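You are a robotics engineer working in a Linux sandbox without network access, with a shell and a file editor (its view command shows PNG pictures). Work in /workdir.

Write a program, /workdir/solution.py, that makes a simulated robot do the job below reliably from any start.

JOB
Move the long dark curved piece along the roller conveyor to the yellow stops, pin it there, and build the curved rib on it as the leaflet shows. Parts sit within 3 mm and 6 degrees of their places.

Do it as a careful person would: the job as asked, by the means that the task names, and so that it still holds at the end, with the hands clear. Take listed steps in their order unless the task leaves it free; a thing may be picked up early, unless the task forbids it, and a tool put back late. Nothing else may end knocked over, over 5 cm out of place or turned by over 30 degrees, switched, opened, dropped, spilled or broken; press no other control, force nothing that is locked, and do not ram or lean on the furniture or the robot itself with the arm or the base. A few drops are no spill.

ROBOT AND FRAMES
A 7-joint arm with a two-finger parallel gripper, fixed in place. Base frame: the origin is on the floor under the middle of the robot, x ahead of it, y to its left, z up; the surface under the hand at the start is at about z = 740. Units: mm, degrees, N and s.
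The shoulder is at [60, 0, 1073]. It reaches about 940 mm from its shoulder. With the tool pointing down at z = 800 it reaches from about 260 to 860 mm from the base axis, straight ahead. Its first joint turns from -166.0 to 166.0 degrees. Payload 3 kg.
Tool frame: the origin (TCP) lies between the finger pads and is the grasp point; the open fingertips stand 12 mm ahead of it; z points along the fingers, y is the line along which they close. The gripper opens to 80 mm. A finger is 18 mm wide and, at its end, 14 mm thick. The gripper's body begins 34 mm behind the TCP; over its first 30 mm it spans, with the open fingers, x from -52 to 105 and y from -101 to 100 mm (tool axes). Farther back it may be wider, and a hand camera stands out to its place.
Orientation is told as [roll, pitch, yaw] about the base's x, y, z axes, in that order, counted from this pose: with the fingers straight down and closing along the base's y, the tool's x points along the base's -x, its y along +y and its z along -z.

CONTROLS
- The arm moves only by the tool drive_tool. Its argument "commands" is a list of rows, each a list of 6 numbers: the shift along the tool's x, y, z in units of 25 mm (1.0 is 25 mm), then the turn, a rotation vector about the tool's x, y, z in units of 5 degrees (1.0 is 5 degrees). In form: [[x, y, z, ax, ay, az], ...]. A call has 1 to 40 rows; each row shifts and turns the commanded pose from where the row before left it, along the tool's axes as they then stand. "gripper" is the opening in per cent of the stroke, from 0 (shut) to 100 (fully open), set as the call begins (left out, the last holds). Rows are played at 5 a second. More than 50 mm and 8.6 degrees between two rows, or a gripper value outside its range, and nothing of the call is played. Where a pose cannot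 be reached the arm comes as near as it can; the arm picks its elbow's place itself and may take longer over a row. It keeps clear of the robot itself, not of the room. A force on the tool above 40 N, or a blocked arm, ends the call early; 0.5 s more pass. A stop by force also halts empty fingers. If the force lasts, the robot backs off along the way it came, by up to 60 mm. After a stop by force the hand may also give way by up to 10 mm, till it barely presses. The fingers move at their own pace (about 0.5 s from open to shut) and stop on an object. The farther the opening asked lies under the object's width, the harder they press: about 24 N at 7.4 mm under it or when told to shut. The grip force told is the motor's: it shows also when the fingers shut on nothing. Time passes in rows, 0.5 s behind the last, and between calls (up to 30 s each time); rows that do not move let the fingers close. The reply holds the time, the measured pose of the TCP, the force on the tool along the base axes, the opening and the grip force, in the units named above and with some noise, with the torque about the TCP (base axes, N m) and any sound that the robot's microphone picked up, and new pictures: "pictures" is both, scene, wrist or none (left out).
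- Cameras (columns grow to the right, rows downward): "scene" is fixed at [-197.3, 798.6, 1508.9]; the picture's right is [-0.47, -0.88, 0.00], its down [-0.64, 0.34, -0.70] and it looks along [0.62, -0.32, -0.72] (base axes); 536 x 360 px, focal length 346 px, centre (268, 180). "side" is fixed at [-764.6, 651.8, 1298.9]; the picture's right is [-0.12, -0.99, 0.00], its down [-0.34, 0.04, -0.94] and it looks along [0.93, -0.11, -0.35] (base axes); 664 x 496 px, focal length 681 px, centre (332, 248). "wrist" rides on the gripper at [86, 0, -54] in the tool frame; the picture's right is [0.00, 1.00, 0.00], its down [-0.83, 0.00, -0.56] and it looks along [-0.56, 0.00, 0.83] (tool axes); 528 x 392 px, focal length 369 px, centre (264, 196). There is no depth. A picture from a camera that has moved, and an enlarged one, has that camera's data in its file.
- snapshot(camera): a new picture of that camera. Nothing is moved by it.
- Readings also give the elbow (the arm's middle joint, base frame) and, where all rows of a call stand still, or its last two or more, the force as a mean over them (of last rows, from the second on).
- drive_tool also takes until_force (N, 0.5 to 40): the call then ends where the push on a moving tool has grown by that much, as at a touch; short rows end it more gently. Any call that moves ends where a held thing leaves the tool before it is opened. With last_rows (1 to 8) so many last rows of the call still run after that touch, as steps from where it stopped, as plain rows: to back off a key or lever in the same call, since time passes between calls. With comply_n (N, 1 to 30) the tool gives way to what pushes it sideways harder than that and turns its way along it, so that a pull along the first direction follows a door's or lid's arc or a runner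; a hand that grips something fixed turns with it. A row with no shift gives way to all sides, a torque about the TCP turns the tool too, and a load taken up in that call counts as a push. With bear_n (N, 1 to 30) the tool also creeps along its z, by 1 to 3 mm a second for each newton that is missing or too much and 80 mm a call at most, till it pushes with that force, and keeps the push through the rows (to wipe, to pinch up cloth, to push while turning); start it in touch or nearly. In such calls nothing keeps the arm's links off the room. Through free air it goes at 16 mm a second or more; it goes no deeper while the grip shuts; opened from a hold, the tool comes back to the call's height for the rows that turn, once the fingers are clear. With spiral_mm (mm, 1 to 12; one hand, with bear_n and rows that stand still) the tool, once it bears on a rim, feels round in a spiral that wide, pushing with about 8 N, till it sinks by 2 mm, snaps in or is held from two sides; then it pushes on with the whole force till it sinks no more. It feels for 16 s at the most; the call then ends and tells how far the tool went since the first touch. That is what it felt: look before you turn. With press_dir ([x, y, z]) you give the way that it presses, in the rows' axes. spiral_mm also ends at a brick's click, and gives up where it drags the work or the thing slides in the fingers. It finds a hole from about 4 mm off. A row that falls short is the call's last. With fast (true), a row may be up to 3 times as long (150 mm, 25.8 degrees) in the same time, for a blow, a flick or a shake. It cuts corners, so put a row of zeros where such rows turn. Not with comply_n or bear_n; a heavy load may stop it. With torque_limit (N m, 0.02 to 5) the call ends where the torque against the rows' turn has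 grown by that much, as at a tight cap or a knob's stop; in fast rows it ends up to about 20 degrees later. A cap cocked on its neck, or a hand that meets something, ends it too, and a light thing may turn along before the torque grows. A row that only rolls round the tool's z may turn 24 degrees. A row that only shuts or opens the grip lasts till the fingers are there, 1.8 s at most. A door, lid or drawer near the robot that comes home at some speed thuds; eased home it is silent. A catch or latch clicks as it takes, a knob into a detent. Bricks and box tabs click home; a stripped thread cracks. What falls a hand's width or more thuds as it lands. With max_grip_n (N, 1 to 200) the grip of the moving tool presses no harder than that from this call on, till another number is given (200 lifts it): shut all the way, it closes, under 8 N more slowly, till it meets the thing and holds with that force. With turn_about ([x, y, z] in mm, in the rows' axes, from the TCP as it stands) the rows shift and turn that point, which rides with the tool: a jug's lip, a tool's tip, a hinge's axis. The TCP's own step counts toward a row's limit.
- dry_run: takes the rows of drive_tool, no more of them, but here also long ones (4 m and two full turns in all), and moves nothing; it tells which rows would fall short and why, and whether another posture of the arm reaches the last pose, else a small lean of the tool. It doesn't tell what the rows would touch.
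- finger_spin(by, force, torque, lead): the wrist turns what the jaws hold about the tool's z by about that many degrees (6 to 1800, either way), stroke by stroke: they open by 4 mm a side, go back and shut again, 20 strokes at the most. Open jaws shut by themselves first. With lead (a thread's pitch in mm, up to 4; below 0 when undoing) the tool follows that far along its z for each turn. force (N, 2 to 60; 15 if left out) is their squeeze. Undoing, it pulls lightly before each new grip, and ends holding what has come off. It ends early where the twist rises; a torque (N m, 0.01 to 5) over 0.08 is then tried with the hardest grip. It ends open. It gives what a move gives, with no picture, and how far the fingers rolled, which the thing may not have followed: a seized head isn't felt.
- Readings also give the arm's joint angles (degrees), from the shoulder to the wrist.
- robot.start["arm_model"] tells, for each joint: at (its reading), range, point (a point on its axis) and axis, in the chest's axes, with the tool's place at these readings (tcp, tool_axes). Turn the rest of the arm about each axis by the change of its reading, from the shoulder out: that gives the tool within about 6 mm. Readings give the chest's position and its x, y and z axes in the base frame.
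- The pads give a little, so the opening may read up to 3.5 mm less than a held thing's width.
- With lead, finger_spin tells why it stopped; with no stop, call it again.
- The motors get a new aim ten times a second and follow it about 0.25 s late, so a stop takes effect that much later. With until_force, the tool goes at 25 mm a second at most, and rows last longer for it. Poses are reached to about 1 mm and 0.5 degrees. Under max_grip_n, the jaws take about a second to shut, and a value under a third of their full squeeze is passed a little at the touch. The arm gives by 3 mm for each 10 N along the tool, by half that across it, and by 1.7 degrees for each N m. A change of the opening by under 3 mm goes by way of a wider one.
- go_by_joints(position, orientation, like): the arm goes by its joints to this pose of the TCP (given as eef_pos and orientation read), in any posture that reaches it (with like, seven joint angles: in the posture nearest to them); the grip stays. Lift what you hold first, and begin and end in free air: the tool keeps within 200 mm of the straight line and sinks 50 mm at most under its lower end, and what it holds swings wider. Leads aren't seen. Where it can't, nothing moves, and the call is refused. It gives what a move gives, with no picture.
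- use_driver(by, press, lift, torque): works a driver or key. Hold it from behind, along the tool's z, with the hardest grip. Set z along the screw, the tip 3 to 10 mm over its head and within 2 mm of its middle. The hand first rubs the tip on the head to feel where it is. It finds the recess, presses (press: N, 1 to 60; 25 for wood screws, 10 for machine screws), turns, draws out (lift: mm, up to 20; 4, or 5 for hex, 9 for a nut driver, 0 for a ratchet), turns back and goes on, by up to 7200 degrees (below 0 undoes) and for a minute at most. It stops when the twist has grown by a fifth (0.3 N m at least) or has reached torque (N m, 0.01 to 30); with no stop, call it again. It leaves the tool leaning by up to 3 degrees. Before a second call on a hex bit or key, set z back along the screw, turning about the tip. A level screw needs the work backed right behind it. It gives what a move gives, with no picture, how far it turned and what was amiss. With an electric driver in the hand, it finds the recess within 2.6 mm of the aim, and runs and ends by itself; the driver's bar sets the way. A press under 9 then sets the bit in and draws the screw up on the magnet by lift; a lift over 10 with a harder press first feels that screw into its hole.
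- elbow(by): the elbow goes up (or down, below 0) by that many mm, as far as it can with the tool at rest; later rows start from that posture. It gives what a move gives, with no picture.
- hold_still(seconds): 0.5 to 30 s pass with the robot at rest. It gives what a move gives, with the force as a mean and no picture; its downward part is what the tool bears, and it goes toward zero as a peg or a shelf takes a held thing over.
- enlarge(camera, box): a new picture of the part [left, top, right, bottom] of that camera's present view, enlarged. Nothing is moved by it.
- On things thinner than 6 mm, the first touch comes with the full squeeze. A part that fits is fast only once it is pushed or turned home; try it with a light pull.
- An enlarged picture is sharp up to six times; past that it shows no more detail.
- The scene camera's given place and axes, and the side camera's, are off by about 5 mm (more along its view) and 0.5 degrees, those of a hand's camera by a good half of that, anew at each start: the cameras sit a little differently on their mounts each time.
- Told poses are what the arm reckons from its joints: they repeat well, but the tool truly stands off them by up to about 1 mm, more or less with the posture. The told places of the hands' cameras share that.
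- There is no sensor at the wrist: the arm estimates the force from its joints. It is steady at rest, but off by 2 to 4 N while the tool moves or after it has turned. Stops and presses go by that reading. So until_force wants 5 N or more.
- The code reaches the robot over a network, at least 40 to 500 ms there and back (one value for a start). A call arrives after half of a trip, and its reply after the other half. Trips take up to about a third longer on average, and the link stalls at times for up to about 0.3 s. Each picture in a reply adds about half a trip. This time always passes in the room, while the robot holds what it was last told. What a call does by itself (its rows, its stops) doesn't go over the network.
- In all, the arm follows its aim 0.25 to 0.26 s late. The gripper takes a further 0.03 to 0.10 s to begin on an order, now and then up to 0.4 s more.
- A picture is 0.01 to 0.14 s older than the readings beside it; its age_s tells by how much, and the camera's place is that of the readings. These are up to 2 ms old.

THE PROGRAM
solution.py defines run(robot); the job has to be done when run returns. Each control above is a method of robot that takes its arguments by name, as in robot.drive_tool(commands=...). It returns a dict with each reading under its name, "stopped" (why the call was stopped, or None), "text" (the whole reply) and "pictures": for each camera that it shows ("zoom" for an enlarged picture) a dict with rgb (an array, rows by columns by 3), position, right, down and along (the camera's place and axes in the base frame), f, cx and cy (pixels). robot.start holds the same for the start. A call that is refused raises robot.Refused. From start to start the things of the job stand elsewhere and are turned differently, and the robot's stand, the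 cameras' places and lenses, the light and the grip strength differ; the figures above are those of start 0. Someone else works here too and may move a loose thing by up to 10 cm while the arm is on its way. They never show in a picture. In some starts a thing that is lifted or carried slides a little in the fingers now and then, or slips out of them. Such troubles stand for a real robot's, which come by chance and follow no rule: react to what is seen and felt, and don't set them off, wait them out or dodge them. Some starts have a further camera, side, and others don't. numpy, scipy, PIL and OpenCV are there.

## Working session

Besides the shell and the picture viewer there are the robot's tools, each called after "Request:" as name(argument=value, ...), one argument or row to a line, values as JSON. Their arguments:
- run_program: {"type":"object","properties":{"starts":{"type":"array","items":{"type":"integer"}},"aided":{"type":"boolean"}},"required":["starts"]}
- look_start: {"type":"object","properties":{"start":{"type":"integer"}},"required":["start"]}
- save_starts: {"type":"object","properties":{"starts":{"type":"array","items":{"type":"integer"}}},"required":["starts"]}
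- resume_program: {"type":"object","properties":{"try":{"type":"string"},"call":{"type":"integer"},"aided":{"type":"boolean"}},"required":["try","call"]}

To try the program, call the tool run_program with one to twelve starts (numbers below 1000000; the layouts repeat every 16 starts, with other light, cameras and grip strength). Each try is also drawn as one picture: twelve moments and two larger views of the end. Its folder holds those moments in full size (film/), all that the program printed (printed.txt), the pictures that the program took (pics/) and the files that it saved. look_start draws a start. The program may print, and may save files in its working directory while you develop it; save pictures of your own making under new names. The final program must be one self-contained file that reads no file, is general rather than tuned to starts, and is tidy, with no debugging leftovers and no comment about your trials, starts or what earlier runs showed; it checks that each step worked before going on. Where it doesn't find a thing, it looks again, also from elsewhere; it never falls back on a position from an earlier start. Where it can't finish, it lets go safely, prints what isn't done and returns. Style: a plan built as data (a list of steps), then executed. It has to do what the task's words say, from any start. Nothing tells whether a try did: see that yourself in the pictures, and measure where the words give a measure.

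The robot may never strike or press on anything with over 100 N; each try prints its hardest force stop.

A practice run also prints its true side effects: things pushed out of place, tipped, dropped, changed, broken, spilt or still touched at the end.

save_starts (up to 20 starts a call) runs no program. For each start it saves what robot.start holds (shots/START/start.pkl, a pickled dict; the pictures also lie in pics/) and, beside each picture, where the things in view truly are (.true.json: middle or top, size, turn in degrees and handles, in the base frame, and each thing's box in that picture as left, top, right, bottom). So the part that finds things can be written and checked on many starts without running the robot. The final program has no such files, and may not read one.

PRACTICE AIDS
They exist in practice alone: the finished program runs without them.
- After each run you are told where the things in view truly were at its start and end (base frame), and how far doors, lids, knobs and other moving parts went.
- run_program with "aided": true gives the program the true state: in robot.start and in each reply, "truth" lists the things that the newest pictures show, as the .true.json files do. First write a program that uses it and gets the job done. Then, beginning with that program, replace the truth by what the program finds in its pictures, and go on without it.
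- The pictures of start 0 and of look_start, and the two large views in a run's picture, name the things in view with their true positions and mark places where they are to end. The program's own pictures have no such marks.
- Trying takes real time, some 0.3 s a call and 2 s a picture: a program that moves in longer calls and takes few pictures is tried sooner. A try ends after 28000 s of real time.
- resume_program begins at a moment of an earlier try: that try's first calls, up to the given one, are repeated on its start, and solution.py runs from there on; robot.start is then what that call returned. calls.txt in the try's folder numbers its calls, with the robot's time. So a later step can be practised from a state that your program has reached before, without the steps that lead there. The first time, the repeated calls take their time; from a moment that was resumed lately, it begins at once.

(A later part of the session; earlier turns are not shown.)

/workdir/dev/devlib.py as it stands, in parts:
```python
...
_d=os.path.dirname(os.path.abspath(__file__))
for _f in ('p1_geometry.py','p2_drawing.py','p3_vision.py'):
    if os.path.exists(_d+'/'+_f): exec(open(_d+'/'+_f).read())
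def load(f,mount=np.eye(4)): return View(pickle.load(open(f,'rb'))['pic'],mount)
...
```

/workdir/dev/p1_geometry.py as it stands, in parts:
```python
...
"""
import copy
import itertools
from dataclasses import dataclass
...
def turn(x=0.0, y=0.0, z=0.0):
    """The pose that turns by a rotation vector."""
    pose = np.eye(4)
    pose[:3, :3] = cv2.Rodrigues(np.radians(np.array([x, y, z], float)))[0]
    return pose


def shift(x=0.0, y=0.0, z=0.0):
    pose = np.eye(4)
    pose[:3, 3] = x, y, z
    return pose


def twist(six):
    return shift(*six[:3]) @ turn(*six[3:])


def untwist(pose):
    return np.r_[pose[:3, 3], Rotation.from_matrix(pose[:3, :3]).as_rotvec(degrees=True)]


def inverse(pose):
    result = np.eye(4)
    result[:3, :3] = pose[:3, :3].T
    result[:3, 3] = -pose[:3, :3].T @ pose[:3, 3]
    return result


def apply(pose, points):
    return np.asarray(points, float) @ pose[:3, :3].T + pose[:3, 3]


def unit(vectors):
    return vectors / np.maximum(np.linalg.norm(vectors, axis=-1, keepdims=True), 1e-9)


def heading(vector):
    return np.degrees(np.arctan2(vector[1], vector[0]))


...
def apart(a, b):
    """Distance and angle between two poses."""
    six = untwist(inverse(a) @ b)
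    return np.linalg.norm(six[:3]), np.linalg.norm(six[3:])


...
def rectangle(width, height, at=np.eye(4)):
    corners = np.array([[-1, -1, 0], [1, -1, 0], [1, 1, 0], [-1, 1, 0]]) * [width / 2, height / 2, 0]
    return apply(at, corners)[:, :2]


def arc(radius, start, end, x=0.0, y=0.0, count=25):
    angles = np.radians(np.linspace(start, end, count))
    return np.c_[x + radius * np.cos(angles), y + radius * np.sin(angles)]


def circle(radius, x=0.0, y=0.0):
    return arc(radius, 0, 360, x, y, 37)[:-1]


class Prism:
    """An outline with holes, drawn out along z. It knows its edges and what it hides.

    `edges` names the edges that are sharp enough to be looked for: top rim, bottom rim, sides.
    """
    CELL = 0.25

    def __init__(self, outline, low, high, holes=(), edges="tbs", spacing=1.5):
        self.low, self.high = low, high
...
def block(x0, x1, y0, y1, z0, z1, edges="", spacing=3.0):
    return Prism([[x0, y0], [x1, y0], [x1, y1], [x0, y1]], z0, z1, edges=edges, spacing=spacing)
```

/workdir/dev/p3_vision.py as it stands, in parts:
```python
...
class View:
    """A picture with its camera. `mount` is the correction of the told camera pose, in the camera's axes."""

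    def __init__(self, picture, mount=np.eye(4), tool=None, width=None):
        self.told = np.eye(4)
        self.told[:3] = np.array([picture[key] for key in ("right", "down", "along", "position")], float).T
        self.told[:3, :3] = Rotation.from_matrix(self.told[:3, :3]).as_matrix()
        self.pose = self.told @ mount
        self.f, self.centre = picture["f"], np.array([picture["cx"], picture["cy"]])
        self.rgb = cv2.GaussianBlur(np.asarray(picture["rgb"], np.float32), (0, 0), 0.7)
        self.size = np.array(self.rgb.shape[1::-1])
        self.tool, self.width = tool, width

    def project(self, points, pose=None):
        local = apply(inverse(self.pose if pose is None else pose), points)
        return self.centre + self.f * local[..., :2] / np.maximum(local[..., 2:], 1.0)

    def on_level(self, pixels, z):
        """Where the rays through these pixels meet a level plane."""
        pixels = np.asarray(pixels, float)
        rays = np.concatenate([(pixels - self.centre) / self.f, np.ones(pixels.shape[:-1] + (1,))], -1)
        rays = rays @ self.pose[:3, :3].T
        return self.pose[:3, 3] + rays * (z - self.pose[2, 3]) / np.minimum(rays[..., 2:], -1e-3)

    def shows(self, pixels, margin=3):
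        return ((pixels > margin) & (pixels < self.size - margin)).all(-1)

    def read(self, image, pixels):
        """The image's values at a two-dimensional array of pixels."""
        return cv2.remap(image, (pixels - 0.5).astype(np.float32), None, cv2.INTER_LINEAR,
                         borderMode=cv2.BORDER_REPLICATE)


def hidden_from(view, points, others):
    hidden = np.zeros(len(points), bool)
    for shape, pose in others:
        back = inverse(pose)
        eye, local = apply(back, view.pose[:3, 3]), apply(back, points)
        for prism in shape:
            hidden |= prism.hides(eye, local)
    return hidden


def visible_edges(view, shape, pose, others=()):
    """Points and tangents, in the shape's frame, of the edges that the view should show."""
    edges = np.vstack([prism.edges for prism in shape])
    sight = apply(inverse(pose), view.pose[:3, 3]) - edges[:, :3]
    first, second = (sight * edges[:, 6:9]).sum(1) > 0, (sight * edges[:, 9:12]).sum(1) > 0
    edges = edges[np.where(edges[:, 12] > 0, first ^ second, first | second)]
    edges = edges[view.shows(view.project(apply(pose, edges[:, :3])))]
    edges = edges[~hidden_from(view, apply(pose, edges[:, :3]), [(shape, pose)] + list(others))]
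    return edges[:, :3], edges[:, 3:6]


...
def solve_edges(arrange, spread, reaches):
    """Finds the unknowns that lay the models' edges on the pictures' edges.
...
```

```bash
cd /workdir/dev; python3 - <<'EOF'
s=open('p1_geometry.py').read()
s=s[:s.index("class Prism:")]+'''class Box:
    """A block that is only in the way; a shape is a list of boxes and prisms."""
    edges = np.zeros((0, 13))
    frame = np.eye(4)

    def __init__(self, x0, x1, y0, y1, z0, z1):
        self.low, self.high = np.array([x0, y0, z0], float), np.array([x1, y1, z1], float)

    def crossing(self, eye, points):
        """The rays from the points to the eye, and the shares of them at which they enter and leave the block."""
        rays = eye - points
        rays[np.abs(rays) < 1e-6] = 1e-6
        first, second = (self.low + 0.1 - points) / rays, (self.high - 0.1 - points) / rays
        enter = np.maximum(np.minimum(first, second).max(1), 0.7 / np.linalg.norm(rays, axis=1))
        return rays, enter, np.minimum(np.maximum(first, second).min(1), 1)

    def hides(self, eye, points):
        _, enter, leave = self.crossing(eye, points)
        return leave > enter

    def gap(self, points):
        """How far the points are from the block; below zero inside it."""
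        out = np.maximum(self.low - points, points - self.high)
        return np.linalg.norm(np.maximum(out, 0), axis=1) + np.minimum(out.max(1), 0)

    def skin(self, spacing):
        axes = [np.linspace(a, b, int((b - a) / spacing) + 2) for a, b in zip(self.low, self.high)]
        points = np.array(list(itertools.product(*axes)))
        return points[self.gap(points) > -1e-6]


class Prism(Box):
    """An outline with holes, drawn out along the z of `frame`.

    `edges` names the edges that are sharp enough to be looked for: top rim, bottom rim, sides.
    """
    CELL = 0.25

    def __init__(self, outline, z0, z1, holes=(), edges="tbs", spacing=1.5, frame=np.eye(4)):
        self.loops = [np.asarray(outline, float)] + [hole[::-1] for hole in holes]
        self.frame = frame
        self.low, self.high = np.r_[self.loops[0].min(0) - 1, z0], np.r_[self.loops[0].max(0) + 1, z1]
        self.mask = np.zeros(np.ceil((self.high - self.low) / self.CELL).astype(int)[1::-1], np.uint8)
        for index, loop in enumerate(self.loops):
            cells = np.round(((loop - self.low[:2]) / self.CELL - 0.5) * 16).astype(np.int32)
            cv2.fillPoly(self.mask, [cells], int(index == 0), shift=4)
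        self.mask = cv2.erode(self.mask, np.ones((3, 3), np.uint8))
        self.edges = self.edge_rows(edges, spacing)

    def edge_rows(self, edges, spacing):
        """Rows of point, tangent, the normals of both faces, and 1 where the faces meet smoothly."""
        rows = [np.zeros((0, 13))]
        heights = np.arange(self.low[2] + 1.2, self.high[2] - 1.1, spacing)
        for loop in self.loops:
            steps = np.roll(loop, -1, 0) - loop
            normals = unit(np.c_[steps[:, 1], -steps[:, 0], np.zeros(len(loop))])
            for start, step, normal, before in zip(loop, steps, normals, np.roll(normals, 1, 0)):
                count = max(1, int(np.linalg.norm(step) / spacing))
                along = start + np.outer((np.arange(count) + 0.5) / count, step)
                for letter, z, face in (("t", self.high[2], 1), ("b", self.low[2], -1)):
                    if letter in edges:
                        rest = np.r_[z, unit(step), 0, normal, 0, 0, face, 0]
                        rows.append(np.c_[along, np.tile(rest, (count, 1))])
                if "s" in edges:
                    rest = np.r_[0, 0, 1, normal, before, normal @ before > 0.8]
                    rows.append(np.c_[np.tile(start, (len(heights), 1)), heights, np.tile(rest, (len(heights), 1))])
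        rows = np.vstack(rows)
        directions = rows[:, 3:12].reshape(-1, 3) @ self.frame[:3, :3].T
        return np.c_[apply(self.frame, rows[:, :3]), directions.reshape(-1, 9), rows[:, 12]]

    def hides(self, eye, points):
        rays, enter, leave = self.crossing(eye, points)
        through = np.flatnonzero(leave > enter)
        shares = enter[through, None] + (leave - enter)[through, None] * np.linspace(0, 1, 16)
        spots = points[through, None, :2] + shares[..., None] * rays[through, None, :2]
        cells = np.clip(((spots - self.low[:2]) / self.CELL).astype(int), 0, np.array(self.mask.shape[::-1]) - 1)
        hidden = np.zeros(len(points), bool)
        hidden[through] = self.mask[cells[..., 1], cells[..., 0]].any(1)
        return hidden

    @functools.cached_property
    def field(self):
        """The signed distance from the outline, in cells of twice the size and with a border of 80 cells."""
        solid = np.pad(self.mask[::2, ::2], 80)
        return 2 * self.CELL * (ndimage.distance_transform_edt(solid == 0) - ndimage.distance_transform_edt(solid) - 1)

    def gap(self, points):
        cells = ((points[:, :2] - self.low[:2]) / (2 * self.CELL) + 80).astype(int)
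        cells = np.clip(cells, 0, np.array(self.field.shape[::-1]) - 1)
        flat = self.field[cells[:, 1], cells[:, 0]]
        steep = np.maximum(self.low[2] - points[:, 2], points[:, 2] - self.high[2])
        return np.where((flat > 0) & (steep > 0), np.hypot(flat, steep), np.maximum(flat, steep))

    def skin(self, spacing):
        ring = self.loops[0]
        ring = np.vstack([np.linspace(a, b, int(np.linalg.norm(b - a) / spacing) + 1, endpoint=False)
                          for a, b in zip(ring, np.roll(ring, -1, 0))])
        levels = np.linspace(self.low[2], self.high[2], int((self.high[2] - self.low[2]) / spacing) + 2)
        return apply(self.frame, [[x, y, z] for x, y in ring for z in levels])


class Lines(Box):
    """Edges alone, seen from the +x side."""

    def __init__(self, segments):
        super().__init__(0, 0, 0, 0, 0, 0)
        self.edges = np.array([np.r_[point, unit(np.subtract(b, a)), 1, 0, 0, 1, 0, 0, 0]
                               for a, b in segments for point in np.linspace(a, b, 12)])


def skin(shape, spacing=5.0):
    """Points all over a shape."""
    return np.vstack([solid.skin(spacing) for solid in shape])


def clearance(points, things):
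    """The least distance from the points to any of the (shape, pose) pairs."""
    least = np.inf
    for shape, pose in things:
        for solid in shape:
            local = apply(inverse(pose @ solid.frame), points)
            near = Box.gap(solid, local) < min(max(least, 0.1), 40)
            if near.any():
                least = min(least, solid.gap(local[near]).min())
    return least
'''
s=s.replace("import copy\nimport itertools","import functools\nimport itertools")
open('p1_geometry.py','w').write(s)
s=open('p3_vision.py').read()
s=s.replace("""        back = inverse(pose)
        eye, local = apply(back, view.pose[:3, 3]), apply(back, points)
        for prism in shape:
            hidden |= prism.hides(eye, local)
""","""        for solid in shape:
            back = inverse(pose @ solid.frame)
            hidden |= solid.hides(apply(back, view.pose[:3, 3]), apply(back, points))
""").replace("np.vstack([prism.edges for prism in shape])","np.vstack([solid.edges for solid in shape])")
s=s.replace('''    def __init__(self, picture, mount=np.eye(4), tool=None, width=None):''','''    def __init__(self, picture, mount=np.eye(4), width=80.0):''')
s=s.replace('''        self.tool, self.width = tool, width
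''','''        self.tool = self.told @ inverse(CAMERA_IN_TOOL)
        self.fingers = [(FINGER, self.tool @ pose) for pose in finger_poses(width)]
''')
s+='''

def fit_pose(shape, pose, views, spread, others=(), reach=3.0, about=None):
    """Lays a shape on its edges in the views, from a guess that is within `reach` mm.

    `spread` is how far the guess may be off along and about the axes of the pose `about` (else its own).
    Gives the pose and the share of its visible edges that were found.
    """
    about = pose if about is None else about
    rest = inverse(about) @ pose
    scale = np.mean([view.f / np.linalg.norm(view.pose[:3, 3] - pose[:3, 3]) for view in views])
    reaches = np.geomspace(max(reach * scale, 2.0), 1.6, 5)

    def arrange(six):
        return [(view, view.pose, shape, about @ twist(six) @ rest, list(others) + view.fingers) for view in views]

    six, support, count = solve_edges(arrange, spread, np.r_[reaches, 1.6])
    return about @ twist(six) @ rest, support * min(1.0, count / 30)


def colour_masks(rgb):
    """Where the colours are the yellow, the red and the blue of the painted parts."""
    red, green, blue = np.moveaxis(rgb + 6.0, -1, 0)
    return {"yellow": (red > 1.9 * blue) & (green > 1.55 * blue) & (red > 70),
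            "red": (red > 1.55 * green) & (red > 1.55 * blue) & (green < 1.35 * blue),
            "blue": (blue > 1.6 * red) & (green > 1.25 * red)}


def blob_centres(mask):
    count, _, stats, centres = cv2.connectedComponentsWithStats(mask.astype(np.uint8))
    return centres[1:][stats[1:, cv2.CC_STAT_AREA] >= 3] + 0.5


def station_in(view, table):
    """The station's pose from its yellow stops and painted parts, and how many of them are seen there."""
    masks = colour_masks(view.rgb)
    seen = [view.on_level(blob_centres(masks[colour]), table - TABLE + point[2])[:, :2] for colour, point in LANDMARKS]
    model = np.array([point[:2] for _, point in LANDMARKS])
    best, best_score = None, 0.0
    for i, j in itertools.combinations([k for k in range(len(seen)) if len(seen[k])], 2):
        span = model[j] - model[i]
        for a, b in itertools.product(seen[i], seen[j]):
            if abs(np.linalg.norm(b - a) - np.linalg.norm(span)) > 14:
                continue
            pose = (shift(*(a + b) / 2, table - TABLE) @ turn(z=heading(b - a) - heading(span))
                    @ shift(*-(model[i] + model[j]) / 2))
            places = apply(pose, np.c_[model, np.zeros(len(model))])[:, :2]
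            misses = [np.linalg.norm(blobs - place, axis=1).min() for blobs, place in zip(seen, places) if len(blobs)]
            score = sum(max(0.0, 1 - (miss / 20) ** 2) for miss in misses)
            if score > best_score:
                best, best_score = pose, score
    return best, best_score


def colour_share(view, kind, pose, others):
    """The share of the part's painted surface, as far as it is in sight, that has the kind's colour."""
    points = apply(pose, kind.surface)
    points = points[view.shows(view.project(points))]
    points = points[~hidden_from(view, points, [(kind.shape, pose)] + list(others) + view.fingers)]
    if len(points) < 4:
        return 0.0
    masks = colour_masks(view.read(view.rgb, view.project(points)[None]))
    return float(np.mean(masks[kind.colour] if kind.colour else ~np.any(list(masks.values()), axis=0)))


def outline_matches(view, kind, rest, level, count=4):
    """Likely poses of a part that rests on a level surface, by the match of its outline from above."""
    cell = 1.0
    points, tangents = rest.outline
    height = level + points[:, 2].mean()
    frame = view.on_level(view.size * [[0, 0], [1, 0], [0, 1], [1, 1]], height)[:, :2]
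    corner = np.maximum(frame.min(0), view.pose[:2, 3] - 450)
    far_corner = np.minimum(frame.max(0), view.pose[:2, 3] + 450)
    x, y = np.meshgrid(np.arange(corner[0], far_corner[0], cell), np.arange(corner[1], far_corner[1], cell))
    pixels = view.project(np.dstack([x, y, np.full(x.shape, height)]))
    flat = cv2.GaussianBlur(view.read(view.rgb, pixels), (0, 0), 0.8)
    slope = np.gradient(flat, axis=1) + 1j * np.gradient(flat, axis=0)
    doubled = (slope ** 2).sum(2) * (40 / (flat.mean(2) + 25)) ** 2 * view.shows(pixels)
    doubled = doubled / (np.abs(doubled) + 1.0)
    doubled = cv2.GaussianBlur(np.dstack([doubled.real, doubled.imag]).astype(np.float32), (0, 0), 0.8)
    radius = np.linalg.norm(points[:, :2], axis=1).max()
    size = int(radius / cell) + 2
    best, best_angle = np.full(x.shape, -1.0), np.zeros(x.shape)
    for angle in np.arange(0, rest.turns, min(10.0, np.degrees(3.0 / radius))):
        spin = turn(z=angle)
        cells = np.round(apply(spin, points)[:, :2] / cell).astype(int) + size
        across = -(apply(spin, tangents)[:, :2] @ [1, 1j]) ** 2
        score = 0.0
        for channel, values in enumerate((across.real, across.imag)):
            kernel = np.zeros((2 * size + 1, 2 * size + 1), np.float32)
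            np.add.at(kernel, (cells[:, 1], cells[:, 0]), values / len(points))
            score = score + cv2.filter2D(doubled[..., channel], -1, kernel, borderType=cv2.BORDER_CONSTANT)
        best_angle[score > best] = angle
        best = np.maximum(best, score)
    if kind.colour:
        best *= cv2.blur(colour_masks(flat)[kind.colour].astype(np.float32), (15, 15)) > 0.3
    rows, columns = np.nonzero((best == ndimage.maximum_filter(best, 15)) & (best > 0.22))
    order = np.argsort(-best[rows, columns])[:count]
    return [(best[r, c], shift(x[r, c], y[r, c], level) @ turn(z=best_angle[r, c]) @ rest.pose)
            for r, c in zip(rows[order], columns[order])]
'''
open('p3_vision.py','w').write(s)
EOF
cat > p2_drawing.py <<'EOF'


# ---------------------------------------------------------------- the hand

DOWN = turn(y=180)
CAMERA_IN_TOOL = shift(86.1, 0, -54.2) @ turn(y=-34.23) @ turn(z=90)
SHOULDER = np.array([60.0, 0.0, 1073.0])
FINGER = [Prism([[0, -7], [8, -8], [12, -22], [12, -36], [25, -36], [25, -22], [14, -9], [14, 11.5], [0, 11.5]],
                -9, 9, edges="", frame=turn(z=90) @ turn(x=90))]
HAND_BODY = [Box(-20, 20, -102, 102, -110, -34), Box(-55, -32, -14, 14, -88, -44), Box(74, 110, -15, 15, -90, -49),
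             Box(30, 74, -6, 6, -110, -72), Box(-48, 48, -48, 48, -170, -110)]
FINGER_SKIN, BODY_SKIN = skin(FINGER, 3.0), skin(HAND_BODY, 7.0)


def finger_poses(width):
    return [turn(z=angle) @ shift(y=width / 2) for angle in (0, 180)]


def hand_points(width):
    return np.vstack([BODY_SKIN] + [apply(pose, FINGER_SKIN) for pose in finger_poses(width)])


def pad_lines(width):
    """The edges of the dark pads as the hand's camera sees them."""
    segments = [((7.16, 2, 9.09), (7.16, 7, 9.09)), ((10.36, 8.12, -5), (10.36, 8.08, 7)),
                ((7, 6.73, -8.59), (2, 6.75, -8.59))]
    return [Lines([[(x, side * (y + width / 2), z) for x, y, z in ends] for ends in segments for side in (-1, 1)])]


# ---------------------------------------------------------------- the station and its parts
# The station's frame lies on the fit-up plate, midway between its pin holes; x runs with the conveyor.
# A part's frame has z upward as the part is fitted, from the face that it then rests on.

RADIUS = 450.0
THICK = 8.0
TABLE = -48.0
WEB_ARCS, LUG_ARCS, PIN_ARCS = (-96, -32, 32, 96), (-64, 0, 64), (-156, 156)


def on_arc(length, z=0.0):
    """The pose on the rib's middle line, so far along it from its centre."""
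    return shift(y=-RADIUS) @ turn(z=-np.degrees(length / RADIUS)) @ shift(y=RADIUS, z=z)


def band(half_length, holes):
    half = np.degrees(half_length / RADIUS)
    outline = np.vstack([arc(RADIUS + 17, 90 - half, 90 + half, y=-RADIUS, count=61),
                         arc(RADIUS - 17, 90 + half, 90 - half, y=-RADIUS, count=61)])
    slots = [rectangle(6.5, 18.5, on_arc(length)) for length in WEB_ARCS]
    return [Prism(outline, 0, THICK, slots + holes, spacing=1.8)]


def upright_plate(top, hole):
    """A plate with a tab under it, from its outline above the shoulders."""
    tab = [[-17, 0], [-9, 0], [-9, -6.5], [9, -6.5], [9, 0], [17, 0]]
    return [Prism(np.vstack([tab, top]), -3, 3, [hole], frame=turn(x=90))]


LONG_SHAPE = band(175, [circle(5.2, *on_arc(length)[:2, 3]) for length in PIN_ARCS])
STRIP_SHAPE = band(116, [rectangle(18.5, 6.5, on_arc(length)) for length in LUG_ARCS])
WEB_SHAPE = upright_plate([[17, 40], [9, 40], [9, 46.5], [-9, 46.5], [-9, 40], [-17, 40]], circle(7, 0, 20))
LUG_SHAPE = upright_plate(arc(17, 0, 180, y=16), circle(5.5, 0, 16))
EYE_SHAPE = upright_plate(arc(17, 0, 180, y=34), circle(10, 0, 34))
PIN_SHAPE = [Prism(circle(9.45), 0, 27.3), Prism(circle(4.9), -14, 0, edges="s"), Prism(circle(2.5), -20, -14, edges="")]

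STOPS = [(-130.0, 32.3), (130.0, 32.3), (176.9, -9.5)]
LONG_SEAT = shift(y=-on_arc(PIN_ARCS[0])[1, 3])
FIT_UP_PLATE = [Prism(rectangle(390, 130.4, shift(y=10.7)), -8, 0, [circle(5.15, x) for x in (-152.9, 152.9)], "t", 6.0)
                ] + [Prism(circle(5.7, x, y), 0, 7.7) for x, y in STOPS]
FURNITURE = [Box(-800, 475, -279, 440, -80, TABLE),
             Box(-639, 237, -59, 80, TABLE, -4), Box(-635, -195, -55, 76, -24, 0), Box(-639, 237, -75, 97, TABLE, -44),
             Box(-287, -103, -181, -138, TABLE, -37.5), Box(-299, -91, -181, -138, TABLE, -45),
             Box(-59, 69, -181, -138, TABLE, -37.5), Box(-71, 81, -181, -138, TABLE, -45),
             Box(134, 211, -171, -142, TABLE, -14), Box(122, 223, -173, -142, TABLE, -45),
             Box(-533, -517, -190, -120, TABLE, -36), Box(-413, -397, -190, -120, TABLE, -36)]
LEAFLET = [Box(-400, 200, 165, 440, TABLE, 280)]


def in_rack(x):
    return shift(x, -159.5, -37.3) @ turn(z=90)


LANDMARKS = [("yellow", (x, y, 5.0)) for x, y in STOPS] + [
    ("yellow", (4.7, -159.5, -11.0)), ("red", (-41.3, -159.5, -20.0)), ("red", (50.7, -159.5, -20.0))]


@dataclass
class Rest:
    """A way for a part to rest on a level surface: its pose there and its outline as seen from above."""
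    pose: np.ndarray
    outline: tuple
    turns: float = 360.0


def resting(shape, pose, turns=360.0):
    edges = np.vstack([solid.edges for solid in shape])
    rises = (edges[:, 6:12].reshape(-1, 2, 3) @ pose[2, :3]).T
    flat = np.abs(edges[:, 3:6] @ pose[2, :3]) < 0.5
    rim = np.where(edges[:, 12] > 0, (rises[0] > 0) ^ (rises[1] > 0), (rises.max(0) > 0.05) & (rises.min(0) < 0.5))
    edges = edges[flat & rim]
    return Rest(pose, (apply(pose, edges[:, :3]), edges[:, 3:6] @ pose[:3, :3].T), turns)


@dataclass
class Grip:
    """A way to hold a part: the tool's pose in the part's frame, the width held and how much it is disliked."""
    tool: np.ndarray
    width: float
    cost: float


def grips(places, spins, leans, width):
    """All grips at these (pose, cost) places, turned about the upright and leaning about the closing line."""
    return [Grip(place @ turn(z=spin) @ turn(y=lean) @ DOWN, width, cost + abs(lean) / 10)
            for (place, cost), spin, lean in itertools.product(places, spins, leans)]


@dataclass(eq=False)
class Kind:
    name: str
    shape: list
    colour: str
    surface: np.ndarray
    tab: float
    grips: list
    alike: list
    rests: list
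    racks: tuple = ()


def faces(points):
    return np.array([[x, y, z] for x, z in points for y in (-3, 3)], float)


def lying_plate(shape, middle, turns=360.0):
    return [resting(shape, shift(z=3) @ turn(x=-90) @ shift(z=-middle), turns)]


LEANS = (0, -6, 6, -12, 12, -18, 18, -24, 24)
HALF_TURNS = [turn(z=0), turn(z=180)]
BAND_FACE = np.array([apply(on_arc(length), [0, y, z]) for length in range(-110, 111, 10)
                      for y in (-13, 13) for z in (0, THICK)])
LONG = Kind("long curved piece", LONG_SHAPE, "", BAND_FACE, 0.0, [], [np.eye(4)], [resting(LONG_SHAPE, np.eye(4))])
PIN = Kind("locating pin", PIN_SHAPE, "blue",
           np.array([[x, y, z] for x, y in circle(9.3)[::3] for z in (5, 13, 21)] + [[x, y, 27.3] for x, y in circle(5)[::6]]),
           20.0, grips([(shift(z=17), 0)], range(0, 360, 15), (0, -10, 10, -20, 20, -32, 32, -40, 40, -46, 46), 19.0),
           [turn(z=angle) for angle in range(0, 360, 15)],
           [resting(PIN_SHAPE, shift(z=20), 10.0), resting(PIN_SHAPE, shift(z=9.45) @ turn(y=90) @ shift(z=-12))])
WEB = Kind("web plate", WEB_SHAPE, "", faces(itertools.product((-12, 12), (5, 15, 25, 35))), 7.5,
           grips([(shift(z=35), 0)], (0, 180), LEANS, 6.0), HALF_TURNS, lying_plate(WEB_SHAPE, 20, 180.0),
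           [in_rack(x) for x in (-126.3, -172.3, -218.3, -264.3)])
STRIP = Kind("short curved strip", STRIP_SHAPE, "", BAND_FACE, 7.5,
             grips([(on_arc(length, z), abs(length) / 5 + (z - 8) / 3) for length in (0, -10, 10, -20, 20)
                    for z in (8, 11, 13.3)], (0, 180), LEANS, 34.0),
             [np.eye(4)], [resting(STRIP_SHAPE, np.eye(4))])
LUG = Kind("fixing lug", LUG_SHAPE, "red", faces(itertools.product((-11, -8, 8, 11), (4, 12, 22))), 7.5,
           grips([(shift(z=14), 0)], (90, 270), LEANS, 34.0), HALF_TURNS, lying_plate(LUG_SHAPE, 14),
           [in_rack(x) for x in (-41.3, 50.7)])
EYE = Kind("lifting eye", EYE_SHAPE, "yellow", faces(itertools.product((-13, -5, 5, 13), (4, 12, 20))), 7.5,
           grips([(shift(z=28), 0)], (90, 270), LEANS, 34.0), HALF_TURNS, lying_plate(EYE_SHAPE, 18),
           [in_rack(4.7)])
EOF
cat > m7.py <<'EOF'
import time; t=time.time()
from devlib import *
print(time.time()-t); print(CAMERA_IN_TOOL.round(4), len(hand_points(10)))
import json
for i in range(16):
    s=pickle.load(open(f'../shots/{i}/start.pkl','rb')); d=json.load(open(f'../shots/{i}/pics/000_scene.true.json'))
    eye=[t for t in d['things'] if t['name']=='lifting eye'][0]['centre']; F=shift(eye[0],eye[1],788)@turn(z=-45)@shift(-4.7,159.5)
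    out=[]
    for c,p in s['pictures'].items():
        T,sc=station_in(View(p),740)
        out.append((c,round(float(sc),1),None if T is None else np.round(apart(T,F),1).tolist()))
    print(i,out)
x=np.load('cal0.npy'); M=twist(x[:6]); F=shift(523,311,788)@turn(z=-45)@twist(np.r_[x[6:9],0,0,x[9]])
for f,k in (('003_start0/v00',STRIP),('003_start0/v40',PIN),('005_start0/c10',PIN),('005_start0/c9',LONG)):
    v=load(f'../runs/{f}.pkl',M)
    for r in k.rests:
        t=time.time()
        for sc,T in outline_matches(v,k,r,F[2,3]+(0 if k is LONG else TABLE)):
            P,su=fit_pose(k.shape,T,[v],[3,3,3,3,3,3]); print(f,round(sc,2),untwist(inverse(F)@P).round(1),round(su,2),round(colour_share(v,k,P,[]),2),round(time.time()-t,1))
EOF
python3 m7.py
```

```text
0.4882237911224365
[[  0.      -0.8268  -0.5625  86.1   ]
 [  1.       0.       0.       0.    ]
 [  0.      -0.5625   0.8268 -54.2   ]
 [  0.       0.       0.       1.    ]] 3320
0 [('scene', 3.8, [14.2, 1.0]), ('wrist', 6.0, [3.7, 0.4]), ('side', 5.8, [6.9, 0.4])]
1 [('scene', 4.9, [8.2, 1.0]), ('wrist', 6.0, [1.8, 0.3]), ('side', 5.8, [1.5, 0.7])]
2 [('scene', 6.0, [13.0, 0.4]), ('wrist', 5.9, [4.2, 0.4]), ('side', 5.8, [10.3, 0.2])]
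3 [('scene', 5.8, [17.6, 0.1]), ('wrist', 2.0, [4.1, 0.2]), ('side', 5.9, [5.3, 0.2])]
4 [('scene', 6.0, [5.0, 0.1]), ('wrist', 3.9, [3.4, 0.2]), ('side', 5.6, [6.0, 0.4])]
5 [('scene', 3.7, [7.1, 1.4]), ('wrist', 6.0, [7.1, 0.1]), ('side', 5.9, [3.4, 0.2])]
6 [('scene', 5.9, [9.9, 0.3]), ('wrist', 5.9, [7.0, 0.1]), ('side', 6.0, [7.6, 0.1])]
7 [('scene', 6.0, [7.2, 0.3]), ('wrist', 6.0, [2.4, 0.1]), ('side', 5.7, [17.1, 0.8])]
8 [('scene', 5.0, [7.2, 0.1]), ('wrist', 4.0, [2.7, 0.2]), ('side', 5.7, [9.1, 0.1])]
9 [('scene', 6.0, [8.9, 0.2]), ('wrist', 6.0, [4.4, 0.1]), ('side', 5.7, [12.5, 0.1])]
10 [('scene', 2.8, [13.8, 1.1]), ('wrist', 4.0, [5.3, 0.2]), ('side', 5.9, [8.8, 0.2])]
11 [('scene', 2.9, [8.6, 1.8]), ('wrist', 6.0, [1.3, 0.1]), ('side', 5.9, [9.0, 0.7])]
12 [('scene', 6.0, [8.0, 0.5]), ('wrist', 0.0, None), ('side', 5.5, [21.9, 0.2])]
13 [('scene', 6.0, [7.4, 0.3]), ('wrist', 2.0, [30.5, 8.8]), ('side', 5.9, [8.1, 0.5])]
14 [('scene', 6.0, [16.6, 0.5]), ('wrist', 4.8, [5.3, 0.1]), ('side', 5.9, [6.3, 0.7])]
15 [('scene', 4.0, [18.9, 0.4]), ('wrist', 5.0, [1.2, 0.2]), ('side', 4.5, [34.2, 0.2])]
003_start0/v00 0.87 [-4.581e+02 -2.120e+02 -4.770e+01 -1.000e-01  0.000e+00 -5.100e+00] 0.94 1.0 4.3
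003_start0/v00 0.58 [-5.220e+02 -2.109e+02 -4.770e+01 -3.000e-01 -1.000e-01  3.000e+00] 0.67 1.0 4.3
003_start0/v00 0.56 [-3.950e+02 -2.223e+02 -4.760e+01 -2.000e-01 -0.000e+00 -1.320e+01] 0.75 1.0 4.4
003_start0/v00 0.4 [-4.141e+02 -2.183e+02 -4.750e+01 -3.000e-01 -0.000e+00 -1.080e+01] 0.48 1.0 4.4
003_start0/v40 0.92 [ 1.233e+02 -2.300e+02 -2.930e+01 -2.000e-01 -8.000e-01  4.480e+01] 0.97 0.86 0.0
003_start0/v40 0.71 [ 108.6 -120.3  -29.5   -0.9    0.2   45.2] 0.93 0.96 0.0
003_start0/v40 0.62 [ 108.  -138.9  -28.1   -0.3   -0.3   45.1] 0.3 0.25 0.1
003_start0/v40 0.49 [ 1.826e+02 -1.079e+02 -2.790e+01  1.000e-01  3.000e-01  4.510e+01] 0.18 0.29 0.1
003_start0/v40 0.77 [177.2 -75.7 -38.7  -3.   90.9   3. ] 0.65 0.61 0.8
003_start0/v40 0.74 [  28.9  -76.3  -39.3  126.9    2.  -125.7] 0.47 0.67 0.8
003_start0/v40 0.72 [150.  -75.9 -38.5  -2.7  91.1   2.7] 0.41 0.67 0.8
003_start0/v40 0.67 [  92.2  -76.1  -38.8  127.4    2.7 -124.6] 0.31 0.67 0.8
005_start0/c10 0.87 [ 108.8 -121.5  -29.1    0.3    0.9   45.1] 0.8 0.91 0.1
005_start0/c10 0.42 [-236.4   61.5  -27.9    0.7   -0.8   45.1] 0.36 0.17 0.1
005_start0/c10 0.36 [174.6 -66.5 -29.    1.4  -0.4  45.1] 0.65 0.83 0.1
005_start0/c10 0.25 [-204.1   65.   -27.5   -0.8   -0.    45.1] 0.34 0.08 0.1
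005_start0/c10 0.77 [-258.    62.9  -38.6  -75.8   65.1   75.5] 0.4 0.24 1.7
005_start0/c10 0.74 [179.4 -68.8 -37.6  -5.6  90.    5.6] 0.44 0.72 1.7
005_start0/c10 0.67 [ 132.  -129.2  -38.2 -116.6   19.8  116.9] 0.47 0.81 1.7
005_start0/c10 0.66 [150.5 -68.4 -37.9  -5.5  89.7   5.6] 0.36 0.83 1.7
005_start0/c9 0.24 [-8.500e+01 -9.160e+01 -1.000e-01 -2.400e+00 -3.000e-01  1.735e+02] 0.23 0.8 9.6
005_start0/c9 0.24 [-4.30e+02  1.53e+01 -1.50e+00 -4.00e-01 -7.00e-01 -2.00e-01] 0.93 1.0 9.6
005_start0/c9 0.23 [-153.7  -98.2    0.6    2.1    1.3  179.4] 0.23 0.87 9.6
005_start0/c9 0.23 [-1.218e+02 -9.440e+01 -7.000e-01  1.600e+00  1.000e-01  1.739e+02] 0.22 0.83 9.6
```

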